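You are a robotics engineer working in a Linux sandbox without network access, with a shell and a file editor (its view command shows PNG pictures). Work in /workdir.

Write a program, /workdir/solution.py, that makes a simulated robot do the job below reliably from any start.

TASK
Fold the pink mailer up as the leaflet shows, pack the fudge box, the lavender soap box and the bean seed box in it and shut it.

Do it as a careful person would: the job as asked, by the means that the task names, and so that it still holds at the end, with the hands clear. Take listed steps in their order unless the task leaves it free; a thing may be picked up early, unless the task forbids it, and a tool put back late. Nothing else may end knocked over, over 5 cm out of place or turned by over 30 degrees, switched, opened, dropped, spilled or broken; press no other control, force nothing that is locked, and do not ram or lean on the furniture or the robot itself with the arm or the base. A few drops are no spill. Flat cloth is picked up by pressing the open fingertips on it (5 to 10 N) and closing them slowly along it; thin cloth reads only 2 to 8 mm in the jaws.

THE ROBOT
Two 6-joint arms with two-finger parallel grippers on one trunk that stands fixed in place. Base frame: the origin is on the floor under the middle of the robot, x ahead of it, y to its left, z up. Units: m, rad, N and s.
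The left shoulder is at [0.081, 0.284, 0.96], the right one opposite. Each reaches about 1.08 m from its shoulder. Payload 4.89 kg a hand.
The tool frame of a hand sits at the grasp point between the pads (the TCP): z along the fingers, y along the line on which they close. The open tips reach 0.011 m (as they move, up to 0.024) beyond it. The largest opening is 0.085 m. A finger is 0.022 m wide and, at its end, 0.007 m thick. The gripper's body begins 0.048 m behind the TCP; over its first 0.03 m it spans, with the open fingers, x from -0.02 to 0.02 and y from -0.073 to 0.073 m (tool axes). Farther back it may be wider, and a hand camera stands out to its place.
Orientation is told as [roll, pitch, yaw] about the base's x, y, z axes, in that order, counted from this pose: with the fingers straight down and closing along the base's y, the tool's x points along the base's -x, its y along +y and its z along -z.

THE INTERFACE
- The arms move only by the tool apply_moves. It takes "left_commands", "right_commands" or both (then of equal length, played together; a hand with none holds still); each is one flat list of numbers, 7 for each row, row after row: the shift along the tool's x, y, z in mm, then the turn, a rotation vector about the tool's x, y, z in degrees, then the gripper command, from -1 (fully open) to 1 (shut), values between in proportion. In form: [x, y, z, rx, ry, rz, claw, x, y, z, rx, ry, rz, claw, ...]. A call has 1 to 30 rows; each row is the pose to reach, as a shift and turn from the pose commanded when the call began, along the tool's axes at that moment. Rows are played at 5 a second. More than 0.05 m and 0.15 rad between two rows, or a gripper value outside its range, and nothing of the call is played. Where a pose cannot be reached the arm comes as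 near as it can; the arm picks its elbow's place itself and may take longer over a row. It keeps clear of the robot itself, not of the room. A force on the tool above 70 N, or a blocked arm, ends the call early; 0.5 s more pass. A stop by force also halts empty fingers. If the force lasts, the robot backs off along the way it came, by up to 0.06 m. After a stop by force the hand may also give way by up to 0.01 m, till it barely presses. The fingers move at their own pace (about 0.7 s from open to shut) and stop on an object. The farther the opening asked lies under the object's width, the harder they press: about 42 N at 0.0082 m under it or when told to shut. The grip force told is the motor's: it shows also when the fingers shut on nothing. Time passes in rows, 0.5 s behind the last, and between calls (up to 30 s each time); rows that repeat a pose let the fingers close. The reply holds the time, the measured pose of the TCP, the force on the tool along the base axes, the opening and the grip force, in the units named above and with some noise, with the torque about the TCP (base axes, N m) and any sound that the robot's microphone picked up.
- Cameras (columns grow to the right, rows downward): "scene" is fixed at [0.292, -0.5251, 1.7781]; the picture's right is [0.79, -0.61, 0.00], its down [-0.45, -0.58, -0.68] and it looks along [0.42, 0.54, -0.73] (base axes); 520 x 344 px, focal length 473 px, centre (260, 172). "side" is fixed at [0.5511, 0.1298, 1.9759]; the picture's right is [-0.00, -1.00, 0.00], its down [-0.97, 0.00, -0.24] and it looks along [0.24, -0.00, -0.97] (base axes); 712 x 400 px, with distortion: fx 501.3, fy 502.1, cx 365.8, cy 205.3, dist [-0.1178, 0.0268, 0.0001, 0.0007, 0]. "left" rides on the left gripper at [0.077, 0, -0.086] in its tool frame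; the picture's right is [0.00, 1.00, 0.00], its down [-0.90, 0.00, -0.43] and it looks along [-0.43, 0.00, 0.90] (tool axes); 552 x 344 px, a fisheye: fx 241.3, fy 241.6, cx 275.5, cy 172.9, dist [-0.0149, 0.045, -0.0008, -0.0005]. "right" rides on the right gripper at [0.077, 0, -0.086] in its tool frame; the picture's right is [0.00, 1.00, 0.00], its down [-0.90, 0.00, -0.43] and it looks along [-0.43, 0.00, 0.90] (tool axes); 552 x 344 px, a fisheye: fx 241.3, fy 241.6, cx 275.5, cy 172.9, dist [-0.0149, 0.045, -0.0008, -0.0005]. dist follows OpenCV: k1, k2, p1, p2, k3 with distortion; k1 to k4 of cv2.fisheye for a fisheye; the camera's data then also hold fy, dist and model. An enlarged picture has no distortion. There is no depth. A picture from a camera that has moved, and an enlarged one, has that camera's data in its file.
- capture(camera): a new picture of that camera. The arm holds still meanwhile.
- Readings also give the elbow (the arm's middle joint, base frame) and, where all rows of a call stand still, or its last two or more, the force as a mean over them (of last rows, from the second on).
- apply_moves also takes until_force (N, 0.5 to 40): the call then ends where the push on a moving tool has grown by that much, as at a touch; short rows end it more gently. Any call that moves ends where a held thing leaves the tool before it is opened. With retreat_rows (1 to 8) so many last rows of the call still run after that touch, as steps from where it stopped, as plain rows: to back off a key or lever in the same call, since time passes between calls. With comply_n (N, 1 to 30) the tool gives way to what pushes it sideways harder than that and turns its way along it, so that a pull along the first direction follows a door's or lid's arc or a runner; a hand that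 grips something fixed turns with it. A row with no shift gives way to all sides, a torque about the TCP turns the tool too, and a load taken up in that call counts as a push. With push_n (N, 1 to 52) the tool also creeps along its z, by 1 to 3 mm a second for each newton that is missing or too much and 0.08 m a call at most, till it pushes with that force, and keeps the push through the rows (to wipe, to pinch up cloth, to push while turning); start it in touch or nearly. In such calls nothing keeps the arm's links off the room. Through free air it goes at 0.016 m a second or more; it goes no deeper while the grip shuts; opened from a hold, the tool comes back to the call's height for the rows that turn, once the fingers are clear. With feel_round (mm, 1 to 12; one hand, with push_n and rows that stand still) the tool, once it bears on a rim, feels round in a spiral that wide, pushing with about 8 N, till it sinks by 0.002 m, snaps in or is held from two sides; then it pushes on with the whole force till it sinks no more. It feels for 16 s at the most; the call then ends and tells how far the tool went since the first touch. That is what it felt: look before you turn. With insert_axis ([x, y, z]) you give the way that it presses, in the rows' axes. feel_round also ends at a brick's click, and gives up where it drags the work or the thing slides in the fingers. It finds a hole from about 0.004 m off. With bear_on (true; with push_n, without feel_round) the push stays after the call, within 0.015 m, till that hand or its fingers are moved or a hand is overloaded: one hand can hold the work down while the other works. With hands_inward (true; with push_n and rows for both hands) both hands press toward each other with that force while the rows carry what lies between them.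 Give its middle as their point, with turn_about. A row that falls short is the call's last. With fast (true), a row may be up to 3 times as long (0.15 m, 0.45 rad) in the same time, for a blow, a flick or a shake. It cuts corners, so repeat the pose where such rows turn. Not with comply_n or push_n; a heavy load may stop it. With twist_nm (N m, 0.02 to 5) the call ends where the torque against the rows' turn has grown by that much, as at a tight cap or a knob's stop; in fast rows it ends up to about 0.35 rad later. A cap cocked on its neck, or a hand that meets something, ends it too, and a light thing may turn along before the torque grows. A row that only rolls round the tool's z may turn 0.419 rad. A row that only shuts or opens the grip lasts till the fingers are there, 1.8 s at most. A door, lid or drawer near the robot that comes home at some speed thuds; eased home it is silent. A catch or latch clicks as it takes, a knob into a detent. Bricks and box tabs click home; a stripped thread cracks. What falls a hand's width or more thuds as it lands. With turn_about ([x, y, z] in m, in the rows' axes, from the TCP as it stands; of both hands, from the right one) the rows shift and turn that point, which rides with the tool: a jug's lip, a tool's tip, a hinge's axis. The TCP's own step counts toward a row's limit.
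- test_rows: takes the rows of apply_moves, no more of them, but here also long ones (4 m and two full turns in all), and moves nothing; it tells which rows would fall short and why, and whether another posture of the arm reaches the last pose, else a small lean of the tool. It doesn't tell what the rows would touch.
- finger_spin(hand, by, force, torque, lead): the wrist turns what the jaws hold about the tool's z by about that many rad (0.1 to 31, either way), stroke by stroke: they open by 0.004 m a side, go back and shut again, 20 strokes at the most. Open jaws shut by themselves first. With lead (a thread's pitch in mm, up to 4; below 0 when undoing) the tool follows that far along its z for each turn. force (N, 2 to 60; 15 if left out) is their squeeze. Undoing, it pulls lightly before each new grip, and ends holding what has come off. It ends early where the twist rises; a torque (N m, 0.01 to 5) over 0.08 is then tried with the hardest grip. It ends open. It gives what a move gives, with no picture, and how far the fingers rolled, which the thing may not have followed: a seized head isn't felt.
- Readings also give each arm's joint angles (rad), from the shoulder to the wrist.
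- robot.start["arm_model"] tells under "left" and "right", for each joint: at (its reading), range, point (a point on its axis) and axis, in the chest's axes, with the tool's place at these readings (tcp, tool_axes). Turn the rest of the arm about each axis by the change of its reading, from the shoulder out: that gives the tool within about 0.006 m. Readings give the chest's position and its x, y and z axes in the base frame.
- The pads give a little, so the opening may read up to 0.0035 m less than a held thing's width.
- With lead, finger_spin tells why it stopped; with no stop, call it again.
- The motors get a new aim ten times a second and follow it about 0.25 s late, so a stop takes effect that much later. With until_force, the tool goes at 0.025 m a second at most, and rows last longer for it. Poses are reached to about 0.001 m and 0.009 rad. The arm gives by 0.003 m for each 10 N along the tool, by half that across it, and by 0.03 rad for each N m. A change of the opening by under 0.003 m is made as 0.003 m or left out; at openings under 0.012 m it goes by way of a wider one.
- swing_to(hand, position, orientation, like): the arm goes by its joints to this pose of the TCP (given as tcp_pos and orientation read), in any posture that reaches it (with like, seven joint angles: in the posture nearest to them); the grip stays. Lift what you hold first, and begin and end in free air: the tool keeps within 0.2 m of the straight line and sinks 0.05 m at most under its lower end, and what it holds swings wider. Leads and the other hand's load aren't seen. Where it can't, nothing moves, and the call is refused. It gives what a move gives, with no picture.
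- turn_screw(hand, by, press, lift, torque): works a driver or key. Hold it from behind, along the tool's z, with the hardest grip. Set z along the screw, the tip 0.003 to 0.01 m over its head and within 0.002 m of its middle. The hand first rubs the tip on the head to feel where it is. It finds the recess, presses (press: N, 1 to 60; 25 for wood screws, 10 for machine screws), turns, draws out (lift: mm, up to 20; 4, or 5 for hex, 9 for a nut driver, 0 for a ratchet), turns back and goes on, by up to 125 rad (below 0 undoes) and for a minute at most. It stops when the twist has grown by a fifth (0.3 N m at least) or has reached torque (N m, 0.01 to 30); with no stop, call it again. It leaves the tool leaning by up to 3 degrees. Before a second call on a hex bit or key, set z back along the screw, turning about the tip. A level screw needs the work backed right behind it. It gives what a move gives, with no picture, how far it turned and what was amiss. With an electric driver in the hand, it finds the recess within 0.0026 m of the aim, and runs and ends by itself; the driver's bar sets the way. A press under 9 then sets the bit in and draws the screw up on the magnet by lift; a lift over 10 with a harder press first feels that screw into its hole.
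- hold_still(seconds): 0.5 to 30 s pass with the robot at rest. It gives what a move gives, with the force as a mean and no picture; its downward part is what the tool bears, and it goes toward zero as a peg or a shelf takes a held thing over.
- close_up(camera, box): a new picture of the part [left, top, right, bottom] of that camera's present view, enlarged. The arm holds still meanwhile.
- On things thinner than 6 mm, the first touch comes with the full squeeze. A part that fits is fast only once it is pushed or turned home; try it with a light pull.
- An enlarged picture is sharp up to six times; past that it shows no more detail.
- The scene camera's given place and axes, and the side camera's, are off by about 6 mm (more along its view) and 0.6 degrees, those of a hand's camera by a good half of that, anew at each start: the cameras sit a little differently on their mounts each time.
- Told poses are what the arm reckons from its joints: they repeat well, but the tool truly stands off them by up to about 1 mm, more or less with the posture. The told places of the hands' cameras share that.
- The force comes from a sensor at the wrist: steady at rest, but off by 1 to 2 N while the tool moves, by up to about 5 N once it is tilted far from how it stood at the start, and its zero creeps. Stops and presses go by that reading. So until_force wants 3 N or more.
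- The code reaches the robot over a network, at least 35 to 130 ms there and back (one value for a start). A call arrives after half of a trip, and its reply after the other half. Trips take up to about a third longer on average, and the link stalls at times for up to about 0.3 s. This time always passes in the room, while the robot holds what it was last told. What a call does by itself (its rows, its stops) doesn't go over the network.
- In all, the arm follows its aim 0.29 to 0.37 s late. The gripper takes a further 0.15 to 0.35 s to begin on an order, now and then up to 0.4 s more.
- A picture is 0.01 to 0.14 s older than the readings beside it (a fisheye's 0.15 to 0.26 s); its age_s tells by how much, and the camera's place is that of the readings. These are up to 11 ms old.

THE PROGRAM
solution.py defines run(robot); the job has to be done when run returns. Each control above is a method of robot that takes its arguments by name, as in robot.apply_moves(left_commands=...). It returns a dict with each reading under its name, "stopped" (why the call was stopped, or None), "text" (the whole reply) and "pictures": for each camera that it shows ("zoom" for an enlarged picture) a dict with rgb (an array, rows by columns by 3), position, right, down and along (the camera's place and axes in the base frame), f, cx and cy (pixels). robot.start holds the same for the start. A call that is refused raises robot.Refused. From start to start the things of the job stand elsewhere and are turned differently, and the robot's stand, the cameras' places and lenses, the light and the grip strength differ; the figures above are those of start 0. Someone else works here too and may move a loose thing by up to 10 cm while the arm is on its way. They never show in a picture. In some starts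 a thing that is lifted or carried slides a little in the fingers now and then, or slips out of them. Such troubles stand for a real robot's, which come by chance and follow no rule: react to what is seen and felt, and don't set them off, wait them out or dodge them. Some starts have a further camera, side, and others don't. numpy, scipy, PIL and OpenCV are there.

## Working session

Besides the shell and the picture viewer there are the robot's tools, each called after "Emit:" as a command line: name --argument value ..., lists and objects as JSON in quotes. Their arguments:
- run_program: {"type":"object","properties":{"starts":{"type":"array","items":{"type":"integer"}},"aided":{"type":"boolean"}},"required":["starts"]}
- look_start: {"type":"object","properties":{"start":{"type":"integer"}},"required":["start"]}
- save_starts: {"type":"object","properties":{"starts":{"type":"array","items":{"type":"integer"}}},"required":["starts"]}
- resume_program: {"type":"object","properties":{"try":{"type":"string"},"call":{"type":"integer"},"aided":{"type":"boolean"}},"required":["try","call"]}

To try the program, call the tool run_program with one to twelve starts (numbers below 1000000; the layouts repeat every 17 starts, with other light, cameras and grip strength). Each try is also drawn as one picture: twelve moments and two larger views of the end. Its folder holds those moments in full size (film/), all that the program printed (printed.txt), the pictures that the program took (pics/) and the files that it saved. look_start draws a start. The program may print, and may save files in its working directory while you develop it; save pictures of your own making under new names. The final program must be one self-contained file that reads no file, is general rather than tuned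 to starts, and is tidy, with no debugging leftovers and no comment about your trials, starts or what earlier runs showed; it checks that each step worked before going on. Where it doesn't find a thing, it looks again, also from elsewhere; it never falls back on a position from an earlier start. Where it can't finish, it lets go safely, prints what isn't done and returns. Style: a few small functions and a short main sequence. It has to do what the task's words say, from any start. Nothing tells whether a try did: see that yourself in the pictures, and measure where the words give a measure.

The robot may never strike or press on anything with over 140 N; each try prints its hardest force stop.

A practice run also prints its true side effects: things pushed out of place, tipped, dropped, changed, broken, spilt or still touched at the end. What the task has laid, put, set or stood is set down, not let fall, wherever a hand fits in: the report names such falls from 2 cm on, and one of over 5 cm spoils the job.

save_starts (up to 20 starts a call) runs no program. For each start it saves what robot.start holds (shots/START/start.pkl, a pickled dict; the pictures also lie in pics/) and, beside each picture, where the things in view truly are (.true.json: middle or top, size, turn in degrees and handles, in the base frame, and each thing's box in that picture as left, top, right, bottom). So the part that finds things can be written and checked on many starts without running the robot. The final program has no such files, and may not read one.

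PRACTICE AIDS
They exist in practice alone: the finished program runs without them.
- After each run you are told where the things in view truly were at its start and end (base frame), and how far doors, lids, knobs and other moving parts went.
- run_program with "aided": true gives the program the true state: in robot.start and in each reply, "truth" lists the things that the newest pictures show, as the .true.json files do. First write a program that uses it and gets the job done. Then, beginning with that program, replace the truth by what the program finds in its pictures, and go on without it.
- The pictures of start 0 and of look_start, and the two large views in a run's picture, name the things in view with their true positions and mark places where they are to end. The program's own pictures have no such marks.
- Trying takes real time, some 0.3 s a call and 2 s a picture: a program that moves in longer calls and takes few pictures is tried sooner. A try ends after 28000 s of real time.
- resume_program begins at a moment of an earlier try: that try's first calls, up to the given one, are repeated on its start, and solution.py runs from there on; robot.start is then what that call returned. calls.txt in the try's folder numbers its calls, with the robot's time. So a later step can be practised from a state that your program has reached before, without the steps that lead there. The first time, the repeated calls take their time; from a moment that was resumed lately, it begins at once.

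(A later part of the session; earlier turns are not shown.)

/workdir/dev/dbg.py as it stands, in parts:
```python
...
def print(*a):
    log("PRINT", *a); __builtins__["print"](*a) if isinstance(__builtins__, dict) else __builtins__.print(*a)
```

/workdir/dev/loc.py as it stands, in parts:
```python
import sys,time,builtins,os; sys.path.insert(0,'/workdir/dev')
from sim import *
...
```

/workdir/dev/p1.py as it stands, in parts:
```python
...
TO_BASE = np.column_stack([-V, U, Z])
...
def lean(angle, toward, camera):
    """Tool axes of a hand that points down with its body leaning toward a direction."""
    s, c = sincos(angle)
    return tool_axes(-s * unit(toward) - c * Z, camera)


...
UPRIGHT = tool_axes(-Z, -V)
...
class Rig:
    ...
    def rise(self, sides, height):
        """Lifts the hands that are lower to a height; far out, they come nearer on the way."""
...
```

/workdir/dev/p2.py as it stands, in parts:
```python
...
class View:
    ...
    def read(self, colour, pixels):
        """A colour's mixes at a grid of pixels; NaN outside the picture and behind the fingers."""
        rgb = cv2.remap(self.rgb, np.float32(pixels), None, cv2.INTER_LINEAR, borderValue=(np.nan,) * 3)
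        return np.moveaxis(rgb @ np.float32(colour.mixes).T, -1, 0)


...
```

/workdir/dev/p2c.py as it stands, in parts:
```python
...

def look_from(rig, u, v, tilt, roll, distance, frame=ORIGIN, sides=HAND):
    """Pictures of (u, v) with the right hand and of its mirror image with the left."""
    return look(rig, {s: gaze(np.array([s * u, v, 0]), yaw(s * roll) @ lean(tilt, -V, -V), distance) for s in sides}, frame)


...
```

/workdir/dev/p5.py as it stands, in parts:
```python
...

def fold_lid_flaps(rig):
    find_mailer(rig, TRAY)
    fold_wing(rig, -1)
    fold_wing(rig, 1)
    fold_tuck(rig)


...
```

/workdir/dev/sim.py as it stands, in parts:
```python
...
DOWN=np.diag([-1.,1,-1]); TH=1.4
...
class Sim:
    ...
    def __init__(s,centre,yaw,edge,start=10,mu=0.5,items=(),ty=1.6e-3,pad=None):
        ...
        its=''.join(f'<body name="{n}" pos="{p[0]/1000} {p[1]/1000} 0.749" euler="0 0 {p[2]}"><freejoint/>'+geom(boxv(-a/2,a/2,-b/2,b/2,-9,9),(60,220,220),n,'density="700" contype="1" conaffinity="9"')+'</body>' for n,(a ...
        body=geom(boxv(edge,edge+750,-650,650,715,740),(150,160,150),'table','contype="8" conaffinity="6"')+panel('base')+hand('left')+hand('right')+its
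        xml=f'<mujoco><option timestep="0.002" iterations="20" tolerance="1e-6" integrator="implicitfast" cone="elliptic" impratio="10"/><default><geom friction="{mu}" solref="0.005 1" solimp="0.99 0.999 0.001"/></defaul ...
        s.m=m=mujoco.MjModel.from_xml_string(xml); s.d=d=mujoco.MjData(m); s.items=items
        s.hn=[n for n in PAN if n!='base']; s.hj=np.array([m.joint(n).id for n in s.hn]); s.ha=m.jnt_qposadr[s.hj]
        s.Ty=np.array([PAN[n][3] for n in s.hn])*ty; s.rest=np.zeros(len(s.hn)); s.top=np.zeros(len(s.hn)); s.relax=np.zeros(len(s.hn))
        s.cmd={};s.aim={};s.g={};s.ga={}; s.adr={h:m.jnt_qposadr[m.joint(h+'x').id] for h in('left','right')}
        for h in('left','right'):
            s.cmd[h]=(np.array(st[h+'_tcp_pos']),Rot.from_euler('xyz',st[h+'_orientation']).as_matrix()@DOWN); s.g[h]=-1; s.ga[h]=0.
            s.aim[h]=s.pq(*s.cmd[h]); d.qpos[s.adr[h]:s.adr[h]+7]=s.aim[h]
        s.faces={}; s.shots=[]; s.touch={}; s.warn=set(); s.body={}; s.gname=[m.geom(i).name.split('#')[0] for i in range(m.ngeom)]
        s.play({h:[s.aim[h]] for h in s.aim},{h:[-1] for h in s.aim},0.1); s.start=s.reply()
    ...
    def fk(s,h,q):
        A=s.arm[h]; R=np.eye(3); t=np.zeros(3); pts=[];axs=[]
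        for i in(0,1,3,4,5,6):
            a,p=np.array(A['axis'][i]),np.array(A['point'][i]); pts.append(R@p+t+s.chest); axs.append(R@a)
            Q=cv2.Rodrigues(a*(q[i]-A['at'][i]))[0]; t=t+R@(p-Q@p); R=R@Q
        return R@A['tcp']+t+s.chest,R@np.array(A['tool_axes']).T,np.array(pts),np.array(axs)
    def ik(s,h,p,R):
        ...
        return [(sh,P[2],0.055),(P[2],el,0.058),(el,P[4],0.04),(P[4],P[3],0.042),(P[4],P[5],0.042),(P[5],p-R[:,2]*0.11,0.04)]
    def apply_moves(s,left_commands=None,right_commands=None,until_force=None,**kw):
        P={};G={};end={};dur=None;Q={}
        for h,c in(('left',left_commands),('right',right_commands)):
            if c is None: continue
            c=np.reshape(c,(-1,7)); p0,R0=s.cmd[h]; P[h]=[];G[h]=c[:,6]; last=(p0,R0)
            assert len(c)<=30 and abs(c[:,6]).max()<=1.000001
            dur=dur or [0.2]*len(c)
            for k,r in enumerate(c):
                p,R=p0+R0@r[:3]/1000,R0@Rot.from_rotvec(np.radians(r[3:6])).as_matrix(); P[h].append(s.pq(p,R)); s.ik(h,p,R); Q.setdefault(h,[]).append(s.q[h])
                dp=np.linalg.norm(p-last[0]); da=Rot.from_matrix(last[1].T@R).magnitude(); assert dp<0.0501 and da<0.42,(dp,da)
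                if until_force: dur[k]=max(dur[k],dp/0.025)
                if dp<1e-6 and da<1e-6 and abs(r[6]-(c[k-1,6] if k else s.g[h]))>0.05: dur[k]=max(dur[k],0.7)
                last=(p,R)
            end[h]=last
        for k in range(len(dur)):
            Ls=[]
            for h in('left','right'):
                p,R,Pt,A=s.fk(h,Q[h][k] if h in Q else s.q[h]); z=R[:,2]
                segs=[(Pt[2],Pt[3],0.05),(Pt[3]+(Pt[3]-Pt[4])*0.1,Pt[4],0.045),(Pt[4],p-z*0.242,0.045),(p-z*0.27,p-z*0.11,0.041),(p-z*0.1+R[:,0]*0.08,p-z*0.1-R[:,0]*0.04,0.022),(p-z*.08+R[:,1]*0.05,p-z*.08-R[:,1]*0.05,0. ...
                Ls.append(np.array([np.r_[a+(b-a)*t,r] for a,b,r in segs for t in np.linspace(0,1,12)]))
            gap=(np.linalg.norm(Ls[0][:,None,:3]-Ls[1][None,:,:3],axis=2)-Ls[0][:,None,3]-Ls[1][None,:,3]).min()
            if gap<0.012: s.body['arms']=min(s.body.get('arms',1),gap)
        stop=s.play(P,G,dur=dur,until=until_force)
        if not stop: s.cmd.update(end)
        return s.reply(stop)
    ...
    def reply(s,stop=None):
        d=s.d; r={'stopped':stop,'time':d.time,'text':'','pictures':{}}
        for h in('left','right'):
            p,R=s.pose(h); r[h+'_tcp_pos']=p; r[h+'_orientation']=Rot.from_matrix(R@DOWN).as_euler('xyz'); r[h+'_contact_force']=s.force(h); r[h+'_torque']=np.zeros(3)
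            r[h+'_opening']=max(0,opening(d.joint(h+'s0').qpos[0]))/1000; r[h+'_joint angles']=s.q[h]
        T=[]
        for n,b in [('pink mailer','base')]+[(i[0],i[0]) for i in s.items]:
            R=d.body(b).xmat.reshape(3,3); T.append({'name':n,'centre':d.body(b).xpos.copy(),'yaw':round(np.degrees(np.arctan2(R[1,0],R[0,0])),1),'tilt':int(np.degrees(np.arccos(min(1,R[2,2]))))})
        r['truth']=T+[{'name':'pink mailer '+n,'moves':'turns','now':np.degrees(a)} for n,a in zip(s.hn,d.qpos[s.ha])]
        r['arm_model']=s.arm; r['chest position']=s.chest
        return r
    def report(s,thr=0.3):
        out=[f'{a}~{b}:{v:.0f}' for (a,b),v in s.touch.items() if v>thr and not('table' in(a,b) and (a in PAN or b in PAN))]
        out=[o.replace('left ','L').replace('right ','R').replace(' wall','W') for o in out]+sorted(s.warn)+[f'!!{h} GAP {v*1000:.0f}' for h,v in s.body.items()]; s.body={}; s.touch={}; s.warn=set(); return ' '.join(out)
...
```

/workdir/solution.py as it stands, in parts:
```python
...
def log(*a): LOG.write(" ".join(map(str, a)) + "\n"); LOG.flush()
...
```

Emit:
run_program --starts '[3,17]' --aided true

```text
start 3: the program ran to its end; ended at 249 s after 151 calls; force stops 0; side effects: gift mailer is still touched; picture: runs/034_start3/film.png
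truly, at the start (base frame, m): pink mailer middle [0.796, 0.007, 0.741], turned 83.0 degrees; fudge box middle [0.794, 0.326, 0.749], turned -117.0 degrees; pink mailer inside top [0.792, 0.008, 0.743], turned 83.0 degrees; lavender soap box middle [0.971, -0.239, 0.749], turned -95.0 degrees; bean seed box middle [0.724, -0.289, 0.749], turned 96.0 degrees; pink mailer left inner wall middle [0.774, -0.191, 0.741], turned to 0.0 degrees (shut 90.0, open 0.0); pink mailer left back ear middle [0.699, -0.101, 0.741], turned to 0.0 degrees (shut 90.0, open 0.0); pink mailer left wall top middle [0.778, -0.157, 0.741], turned to 0.0 degrees (shut 90.0, open 0.0); pink mailer left lid wing middle [0.615, -0.083, 0.741], turned to 0.0 degrees (shut 90.0, open 0.0); pink mailer left outer wall middle [0.782, -0.122, 0.741], turned to -0.0 degrees (shut 90.0, open 0.0); pink mailer right lid wing middle [0.64, 0.136, 0.741], turned to 0.0 degrees (shut 90.0, open 0.0); pink mailer tuck flap middle [0.548, 0.036, 0.741], turned to -0.0 degrees (shut 90.0, open 0.0); pink mailer lid middle [0.628, 0.027, 0.741], turned to -0.0 degrees (shut 90.0, open 0.0); pink mailer left front ear middle [0.867, -0.12, 0.741], turned to -0.0 degrees (shut 90.0, open 0.0); pink mailer right back ear middle [0.726, 0.135, 0.741], turned to 0.0 degrees (shut 90.0, open 0.0); pink mailer back wall middle [0.711, 0.017, 0.741], turned to -0.0 degrees (shut 90.0, open 0.0)
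truly, at the end (base frame, m): pink mailer middle [0.647, 0.015, 0.741], turned -90.0 degrees; fudge box middle [0.791, 0.382, 0.749], turned -117.0 degrees; pink mailer inside top [0.651, 0.015, 0.743], turned -90.0 degrees; lavender soap box middle [0.931, -0.34, 0.749], turned -95.0 degrees; bean seed box middle [0.69, -0.341, 0.749], turned 97.0 degrees; pink mailer front wall middle [0.562, 0.014, 0.741], turned to -1.1 degrees (shut 90.0, open 0.0); pink mailer back wall middle [0.713, 0.015, 0.771], turned to 68.5 degrees (shut 90.0, open 0.0); pink mailer right lid wing middle [0.743, -0.095, 0.85], turned to 0.1 degrees (shut 90.0, open 0.0); pink mailer right outer wall middle [0.648, -0.115, 0.741], turned to 0.0 degrees (shut 90.0, open 0.0); pink mailer left outer wall middle [0.647, 0.145, 0.742], turned to 0.1 degrees (shut 90.0, open 0.0); pink mailer right front ear middle [0.564, -0.105, 0.741], turned to 0.0 degrees (shut 90.0, open 0.0); pink mailer left front ear middle [0.563, 0.133, 0.741], turned to 0.1 degrees (shut 90.0, open 0.0); pink mailer right back ear middle [0.713, -0.104, 0.77], turned to 0.0 degrees (shut 90.0, open 0.0); pink mailer lid middle [0.743, 0.015, 0.849], turned to 1.2 degrees (shut 90.0, open 0.0); pink mailer left back ear middle [0.712, 0.134, 0.77], turned to 0.0 degrees (shut 90.0, open 0.0); pink mailer right wall top middle [0.648, -0.15, 0.742], turned to 0.5 degrees (shut 90.0, open 0.0)
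truly, parts that move: pink mailer left inner wall turns from 90 (shut) to 0 (open) degrees: 0 at the start, 0 to 0 on the way, 0 at the end; pink mailer left back ear turns from 90 (shut) to 0 (open) degrees: 0 at the start, -0.1 to 0 on the way, 0 at the end; pink mailer left wall top turns from 90 (shut) to 0 (open) degrees: 0 at the start, 0 to 0.1 on the way, 0.1 at the end; pink mailer left lid wing turns from 90 (shut) to 0 (open) degrees: 0 at the start, 0 to 0 on the way, 0 at the end; pink mailer left outer wall turns from 90 (shut) to 0 (open) degrees: -0 at the start, -0 to 0.1 on the way, 0.1 at the end; pink mailer right lid wing turns from 90 (shut) to 0 (open) degrees: 0 at the start, 0 to 0.1 on the way, 0.1 at the end; pink mailer tuck flap turns from 90 (shut) to 0 (open) degrees: -0 at the start, -0 to 2.4 on the way, 1.5 at the end; pink mailer lid turns from 90 (shut) to 0 (open) degrees: -0 at the start, -0 to 7.2 on the way, 1.2 at the end
Stopped: the right hand cannot reach where it has to go. Not done: folding the tray, folding the lid's flaps, packing, shutting the lid.

start 17: the program ran to its end; ended at 152 s after 89 calls; force stops 0; side effects: gift mailer is still touched; picture: runs/034_start17/film.png
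truly, at the start (base frame, m): pink mailer middle [0.796, 0.148, 0.741], turned -77.0 degrees; fudge box middle [0.816, 0.474, 0.749], turned -41.0 degrees; pink mailer inside top [0.8, 0.149, 0.743], turned -77.0 degrees; lavender soap box middle [0.84, -0.193, 0.749], turned -71.0 degrees; bean seed box middle [0.925, -0.216, 0.749], turned 3.0 degrees; pink mailer left front ear middle [0.687, 0.244, 0.741], turned to -0.0 degrees (shut 90.0, open 0.0); pink mailer right inner wall middle [0.841, -0.046, 0.741], turned to 0.0 degrees (shut 90.0, open 0.0); pink mailer left inner wall middle [0.75, 0.341, 0.741], turned to 0.0 degrees (shut 90.0, open 0.0); pink mailer right front ear middle [0.741, 0.013, 0.741], turned to -0.0 degrees (shut 90.0, open 0.0); pink mailer left wall top middle [0.758, 0.308, 0.741], turned to 0.0 degrees (shut 90.0, open 0.0); pink mailer right wall top middle [0.834, -0.013, 0.741], turned to 0.0 degrees (shut 90.0, open 0.0); pink mailer left outer wall middle [0.766, 0.274, 0.741], turned to -0.0 degrees (shut 90.0, open 0.0); pink mailer right outer wall middle [0.826, 0.021, 0.741], turned to -0.0 degrees (shut 90.0, open 0.0); pink mailer front wall middle [0.713, 0.128, 0.741], turned to 0.0 degrees (shut 90.0, open 0.0); pink mailer left back ear middle [0.85, 0.283, 0.741], turned to 0.0 degrees (shut 90.0, open 0.0)
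truly, at the end (base frame, m): pink mailer middle [0.647, 0.014, 0.741], turned -90.0 degrees; fudge box middle [0.816, 0.474, 0.749], turned -41.0 degrees; pink mailer inside top [0.651, 0.014, 0.743], turned -90.0 degrees; lavender soap box middle [0.85, -0.32, 0.749], turned -71.0 degrees; bean seed box middle [0.929, -0.38, 0.749], turned 3.0 degrees; pink mailer front wall middle [0.562, 0.013, 0.741], turned to -1.1 degrees (shut 90.0, open 0.0); pink mailer back wall middle [0.713, 0.014, 0.771], turned to 68.5 degrees (shut 90.0, open 0.0); pink mailer right lid wing middle [0.744, -0.096, 0.849], turned to 0.0 degrees (shut 90.0, open 0.0); pink mailer right outer wall middle [0.648, -0.116, 0.741], turned to 0.0 degrees (shut 90.0, open 0.0); pink mailer left outer wall middle [0.646, 0.144, 0.741], turned to 0.0 degrees (shut 90.0, open 0.0); pink mailer right front ear middle [0.564, -0.106, 0.741], turned to 0.0 degrees (shut 90.0, open 0.0); pink mailer left front ear middle [0.562, 0.132, 0.741], turned to 0.0 degrees (shut 90.0, open 0.0); pink mailer right back ear middle [0.713, -0.104, 0.77], turned to 0.0 degrees (shut 90.0, open 0.0); pink mailer lid middle [0.743, 0.015, 0.849], turned to 1.2 degrees (shut 90.0, open 0.0); pink mailer left back ear middle [0.712, 0.133, 0.77], turned to 0.1 degrees (shut 90.0, open 0.0); pink mailer right wall top middle [0.649, -0.151, 0.742], turned to 0.0 degrees (shut 90.0, open 0.0)
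truly, parts that move: pink mailer left front ear turns from 90 (shut) to 0 (open) degrees: -0 at the start, -0 to -0 on the way, 0 at the end; pink mailer right inner wall turns from 90 (shut) to 0 (open) degrees: 0 at the start, 0 to 0 on the way, 0 at the end; pink mailer left inner wall turns from 90 (shut) to 0 (open) degrees: 0 at the start, 0 to 0 on the way, 0 at the end; pink mailer right front ear turns from 90 (shut) to 0 (open) degrees: -0 at the start, -0 to -0 on the way, 0 at the end; pink mailer left wall top turns from 90 (shut) to 0 (open) degrees: 0 at the start, 0 to 0 on the way, 0 at the end; pink mailer right wall top turns from 90 (shut) to 0 (open) degrees: 0 at the start, 0 to 0 on the way, 0 at the end; pink mailer left outer wall turns from 90 (shut) to 0 (open) degrees: -0 at the start, -0 to -0 on the way, 0 at the end; pink mailer right outer wall turns from 90 (shut) to 0 (open) degrees: -0 at the start, -0 to -0 on the way, 0 at the end
Stopped: the right hand cannot reach where it has to go. Not done: folding the tray, folding the lid's flaps, packing, shutting the lid.
```

```bash
cd /workdir; cat > dev/lg <<'E'
#!/bin/bash
# lg <run glob> [grep] [width]
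cd /workdir; for d in $(ls -d runs/$1*); do echo "== $d"; cat $d/log.txt 2>/dev/null | grep -vE ' pic ' | grep -E "${2:-.}" | sed -E 's/\[ +/[/g; s/  +/ /g; s/ \]/]/g; s/ [LR][FB]E=(8[89]|9[01])//g' | cut -c1-${3:-200}; done
E
dev/lg 034_start3 'SEE find_m|slide' 150 | awk 'NR%1==0' | grep -E 'SEE|==|:5[0-9][0-9]<' | grep -E 'SEE|==' ; dev/lg 034_start17 . | tail -9; grep -n "on_wall(55)" solution.py
```

```text
== runs/034_start3
 SEE find_mailer:396<bring_to_edge pink mailer [35. 778.7 110.1] agree 1.00 err [0. -0.3 0.1]
 SEE find_mailer:396<bring_to_edge pink mailer [19.3 792.7 78.8] agree 1.00 err [0.3 -0.3 0.8]
 SEE find_mailer:396<bring_to_edge pink mailer [33. 772.6 77.5] agree 1.00 err [-0. 0.6 0.5]
 SEE find_mailer:396<bring_to_edge pink mailer [-20.8 734. 7.1] agree 1.00 err [0.2 0. 0.1]
 SEE find_mailer:396<bring_to_edge pink mailer [-14.9 732. 2.2] agree 1.00 err [0.1 0. 0.2]
 SEE find_mailer:396<bring_to_edge pink mailer [-13.6 648. 0.2] agree 1.00 err [0.4 0. 0.2]
#82 raise_back_wall:670<fold_tray t=129 | r [62.5 250. 10.8] F[0. -3.1 0.3] | box[-1.1 -2. -0.] 
#83 raise_back_wall:671<fold_tray t=132 | l [0.5 -5.6 34.6] F[0.1 -1.4 -1.1] op84.7 | box[-1.1 -2. -0.] 
#84 raise_back_wall:672<fold_tray t=134 | l [0.5 -5. 11.9] F[-2.8 1. 27.4] op85.8 | box[-1.1 -1. -0.] BW=8 L=6
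#85 fold:644<raise_back_wall t=140 | l [0.7 -5.1 11.9] F[-2.2 1. 27.7] op85.8 | r [62.3 -73.4 149.8] F[-0.3 -1.8 0.6] | box[-1.1 -1. -0.] BW=128 L=7 TF=2
#86 fold:645<raise_back_wall t=144 | l [0.7 -5.2 11.9] F[-2.2 0.8 27.5] op85.8 | box[-1.1 -1. -0.] BW=128 L=7 TF=2
#87 fold:647<raise_back_wall t=147 | l [0.7 -5.2 11.9] F[-2.6 0.4 28.1] op85.8 | r [62.6 171.3 157.9] F[-0.3 -2.8 0.] | box[-1.1 -2. -0.] BW=68
#88 fold:648<raise_back_wall t=148 | l [0.8 -5.2 11.9] F[-2.6 0.6 27.5] op85.8 | box[-1.1 -2. -0.] BW=68
#89 raise_back_wall:674<fold_tray t=152 | l [0.8 -5.3 11.9] F[-2.1 0.6 27.6] op85.8 | r [151.2 171. 85.] F[-0.1 -1.6 0.6] | box[-1.1 -2. -0.] BW=68
PRINT Stopped: the right hand cannot reach where it has to go. Not done: folding the tray, folding the lid's flaps, packing, shutting the lid.
674:    rig.go(1, [Pose([150, 190, 150], flat), Pose([150, 170, 80], behind), Pose([40, 140, 50], behind), on_wall(55)])
```

```bash
cd /workdir; cat > dev/kin.py <<'E'
"""kinematic dry run of the program's steps"""
import sys,os; sys.path.insert(0,'/workdir/dev'); os.chdir('/tmp')
from sim import *
np.set_printoptions(precision=0,suppress=True,linewidth=200)
S=Sim((700,0),-90,570); Q0=dict(S.q)
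def load(*extra):
    N={}; [exec(compile(open(f'/workdir/dev/{f}.py').read(),f,'exec'),N) for f in('p1','p2','p2b','p2c','p3','p4','p5')+extra]; return N
def who():
    f=sys._getframe(2); out=[]
    while f:
        if f.f_code.co_filename[:1]=='p' and f.f_code.co_filename!='p1' and f.f_code.co_name[0]!='<': out.append(f'{f.f_code.co_name}:{f.f_lineno}')
        f=f.f_back
    return '<'.join(out[:2])
class Ideal:
    class Refused(Exception): pass
    def __init__(s,verbose=False):
        S.q=dict(Q0); s.p={};s.R={}; s.g={h:1 for h in S.q}; s.k=0; s.verbose=verbose; s.t=0
        for h in S.q: s.p[h],s.R[h]=S.fk(h,S.q[h])[:2]
        s.start=s.reply()
    def reply(s):
        r={'stopped':None,'text':'heard: click, click','time':0,'pictures':{}}; s.k+=1
        for h in s.p:
            r[h+'_tcp_pos']=s.p[h]; r[h+'_orientation']=Rot.from_matrix(s.R[h]@DOWN).as_euler('xyz'); r[h+'_contact_force']=np.array([0,0,s.k%2*1.]); r[h+'_opening']=max(0.003,(1-s.g[h])/2*.085)
        return r
    def apply_moves(s,**k):
        p0,R0=dict(s.p),dict(s.R); C={h:np.reshape(k[h+'_commands'],(-1,7)) for h in s.p if h+'_commands' in k}; notes={}; n=len(list(C.values())[0]); s.t+=0.2*n+0.7
        def note(key,v):
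            notes[key]=min(notes.get(key,9e9),v)
        for i in range(n):
            for h in C:
                r=C[h][i]; s.p[h],s.R[h],s.g[h]=p0[h]+R0[h]@r[:3]/1000,R0[h]@Rot.from_rotvec(np.radians(r[3:6])).as_matrix(),r[6]; S.ik(h,s.p[h],s.R[h])
                P=S.fk(h,S.q[h])[2]; d=np.linalg.norm(P[2]-P[1]),np.linalg.norm(P[3]-P[2]); q=S.q[h]
                bend=abs(np.degrees(q[3]))
                if bend<32: note(h+' elbow',bend)
                if h=='right':
                    for t in np.linspace(0,1,8):
                        x=P[2]+(P[3]-P[2])*t; gap=np.linalg.norm([max(x[0]-0.45,0),max(x[1]+0.555,0),max(x[2]-1.0,0.93-x[2],0)])-0.06
                        if gap<0.03: note('sill',gap*1000)
            Ls=[]
            for h in('left','right'):
                p,R,Pt,A=S.fk(h,S.q[h]); z=R[:,2]
                segs=[(Pt[2],Pt[3],0.05),(Pt[3]+(Pt[3]-Pt[4])*0.1,Pt[4],0.045),(Pt[4],p-z*0.242,0.045),(p-z*0.27,p-z*0.11,0.041),(p-z*0.1+R[:,0]*0.08,p-z*0.1-R[:,0]*0.04,0.022),(p-z*.08+R[:,1]*0.05,p-z*.08-R[:,1]*0.05,0.02)]
                Ls.append(np.array([np.r_[a+(b-a)*t,r] for a,b,r in segs for t in np.linspace(0,1,12)]))
            gap=(np.linalg.norm(Ls[0][:,None,:3]-Ls[1][None,:,:3],axis=2)-Ls[0][:,None,3]-Ls[1][None,:,3]).min()
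            if gap<0.025: note('arms',gap*1000)
        rep=S.report()
        if notes or rep: print(who(),{k:int(v) for k,v in notes.items()},rep)
        return s.reply()
    def hold_still(s,seconds): s.t+=seconds; return s.reply()
    def capture(s,camera): return {'pictures':{camera:None}}
def blind(N):
    N['View']=lambda *a:None
    N['spot']=lambda rig,views,thing,turns,area:([rig.items[i.name] for i in N['ITEMS'] if i.shape is thing]+[rig.box])[0]
if __name__=='__main__':
  for edge in map(int,sys.argv[1:]):
    N=load(); blind(N); print('edge',edge); I=Ideal(); r=N['Rig'](I); r.box=np.array([-15,edge+28,0.]); r.edge=edge
    for st in N['SURVEY'][::-1]: r.rise(N['HAND'],260); N['look_from'](r,*st)
    N['find_mailer'](r,None); N['fold_tray'](r); N['fold_lid_flaps'](r); N['shut'](r); print(I.t,I.k)
E
python3 dev/kin.py 570 620; python3 - <<'E'
import pickle,numpy as np
st=pickle.load(open('/workdir/shots/10/start.pkl','rb')); print(np.round(st['arm_model']['right']['range'],2).tolist())
E
```

```text
edge 570
[[-2.97, 2.97], [-1.66, 1.95], [0.0, 0.0], [0.03, 2.86], [-1.15, 4.76], [-2.97, 2.97], [-3.05, 3.05]]Traceback (most recent call last):
  File "/workdir/dev/kin.py", line 58, in <module>
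    N['find_mailer'](r,None); N['fold_tray'](r); N['fold_lid_flaps'](r); N['shut'](r); print(I.t,I.k)
                              ~~~~~~~~~~~~~~^^^
  File "p4", line 179, in fold_tray
  File "p4", line 71, in raise_back_wall
  File "p4", line 47, in fold
  File "p1", line 33, in require
Unfinished: the back wall did not fold
```

```bash
cd /workdir; sed -i 's/s.k%2\*1\./s.k%3*1./' dev/kin.py; python3 dev/kin.py 570 620
```

```text
edge 570
fold:42<raise_front_wall:87 {'arms': 13} 
fold_ears:107<fold_tray:183 {'sill': 11} 
fold_ears:104<fold_tray:183 {'sill': 7} 
fold_ears:107<fold_tray:183 {'sill': 11} 
stand_by:31<fold_ears:108 {'sill': 21} 
raise_side:141<fold_tray:187 {'sill': -36} 
raise_side:142<fold_tray:187 {'sill': 8} 
close_lid:95<shut:107 {'right elbow': 29} 
398.1000000000001 169
edge 620
raise_back_wall:72<fold_tray:179 {'right elbow': 3} right joint3 limit right unreachable
fold:42<raise_back_wall:73 {'right elbow': 31} 
raise_back_wall:74<fold_tray:179 {'right elbow': 25} 
stand_by:32<raise_back_wall:75 {'right elbow': 25} 
fold:42<raise_front_wall:87 {'arms': 13} 
fold_ears:104<fold_tray:183 {'sill': 7} 
raise_side:141<fold_tray:187 {'sill': -14} 
raise_side:142<fold_tray:187 {'sill': 26} 
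fold_tuck:53<fold_lid_flaps:67 {'right elbow': 25} 
close_lid:95<shut:107 {'right elbow': 0} right joint3 limit right unreachable
close_lid:96<shut:107 {'right elbow': 30} right joint1 limit right joint3 limit
close_lid:97<shut:107 {} right joint1 limit right joint3 limit
close_lid:98<shut:107 {} right joint1 limit right joint3 limit
close_lid:99<shut:107 {} right joint1 limit right joint3 limit
close_lid:100<shut:107 {} right joint1 limit right joint3 limit
stand_by:32<free_rim:43 {} right joint1 limit right joint3 limit
397.90000000000003 169
```

```bash
cd /workdir; cat runs/031_start17/printed.txt | head -5; tail -3 runs/031_start17/calls.txt | cut -c1-300; cat > /tmp/sill.py <<'E'
import sys; sys.path.insert(0,'/workdir/dev')
from kin import *
N=load(); globals().update({k:v for k,v in N.items() if k[0]!='_'})
def arm(tip,axes):
    R=TO_BASE@axes; p=(np.array([0,0,740])+TO_BASE@np.array(tip,float)-R[:,2]*24)/1000; S.q=dict(Q0)
    p0,R0=S.fk('right',S.q['right'])[:2]; rv=Rot.from_matrix(R0.T@R).as_rotvec()
    for k in np.linspace(0,1,20): S.ik('right',p0+(p-p0)*k,R0@Rot.from_rotvec(rv*k).as_matrix())
    P=S.fk('right',S.q['right'])[2]
    g=min(np.linalg.norm([max(x[0]-0.45,0),max(x[1]+0.555,0),max(x[2]-1.0,0.93-x[2],0)])-0.06 for x in np.linspace(P[2],P[3],20))
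    return np.round(g*1000),(P[2:5]*1000).round().tolist()
if __name__=='__main__':
  for u,v in((520,690),(480,627),(460,595),(440,563),(420,532),(400,500)): print(u,v,arm((u,v,40),UPRIGHT))
  for t,ax in(((245,648,50),lean(50,U,-V)),((191,648,37),lean(50,U,-V)),((175,748,90),lean(52,U,-V)),((175,548,90),lean(52,U,-V)),((191,648,37),lean(50,U+.4*V,-V)),((191,648,37),lean(50,U-.6*V,-V))): print(t,arm(t,ax))
E
python3 /tmp/sill.py
```

```text
a hand met something (stopped in row 10 (right hand): the arm was blocked (forearm on something outside); the commanded pose is now the measured one)
35 40.6 s apply_moves
36 42.1 s apply_moves
37 45.0 s apply_moves
520 690 (np.float64(44.0), [[283.0, -499.0, 1313.0], [551.0, -602.0, 1046.0], [597.0, -484.0, 1046.0]])
480 627 (np.float64(1.0), [[244.0, -478.0, 1339.0], [490.0, -566.0, 1046.0], [533.0, -446.0, 1046.0]])
460 595 (np.float64(-13.0), [[224.0, -468.0, 1349.0], [459.0, -548.0, 1046.0], [500.0, -428.0, 1046.0]])
440 563 (np.float64(-8.0), [[203.0, -458.0, 1358.0], [429.0, -530.0, 1046.0], [468.0, -410.0, 1046.0]])
420 532 (np.float64(2.0), [[183.0, -449.0, 1366.0], [400.0, -513.0, 1046.0], [436.0, -392.0, 1046.0]])
400 500 (np.float64(14.0), [[161.0, -440.0, 1372.0], [370.0, -496.0, 1046.0], [403.0, -374.0, 1046.0]])
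(245, 648, 50) (np.float64(-3.0), [[297.0, -481.0, 1307.0], [522.0, -545.0, 992.0], [557.0, -423.0, 992.0]])
(191, 648, 37) (np.float64(18.0), [[316.0, -461.0, 1297.0], [528.0, -501.0, 970.0], [552.0, -377.0, 970.0]])
(175, 748, 90) (np.float64(90.0), [[344.0, -454.0, 1274.0], [632.0, -496.0, 1012.0], [651.0, -370.0, 1012.0]])
(175, 548, 90) (np.float64(9.0), [[224.0, -447.0, 1351.0], [427.0, -489.0, 1019.0], [453.0, -365.0, 1019.0]])
(191, 648, 37) (np.float64(81.0), [[344.0, -454.0, 1274.0], [620.0, -494.0, 999.0], [639.0, -368.0, 999.0]])
(191, 648, 37) (np.float64(20.0), [[330.0, -458.0, 1286.0], [431.0, -476.0, 908.0], [453.0, -350.0, 908.0]])
```

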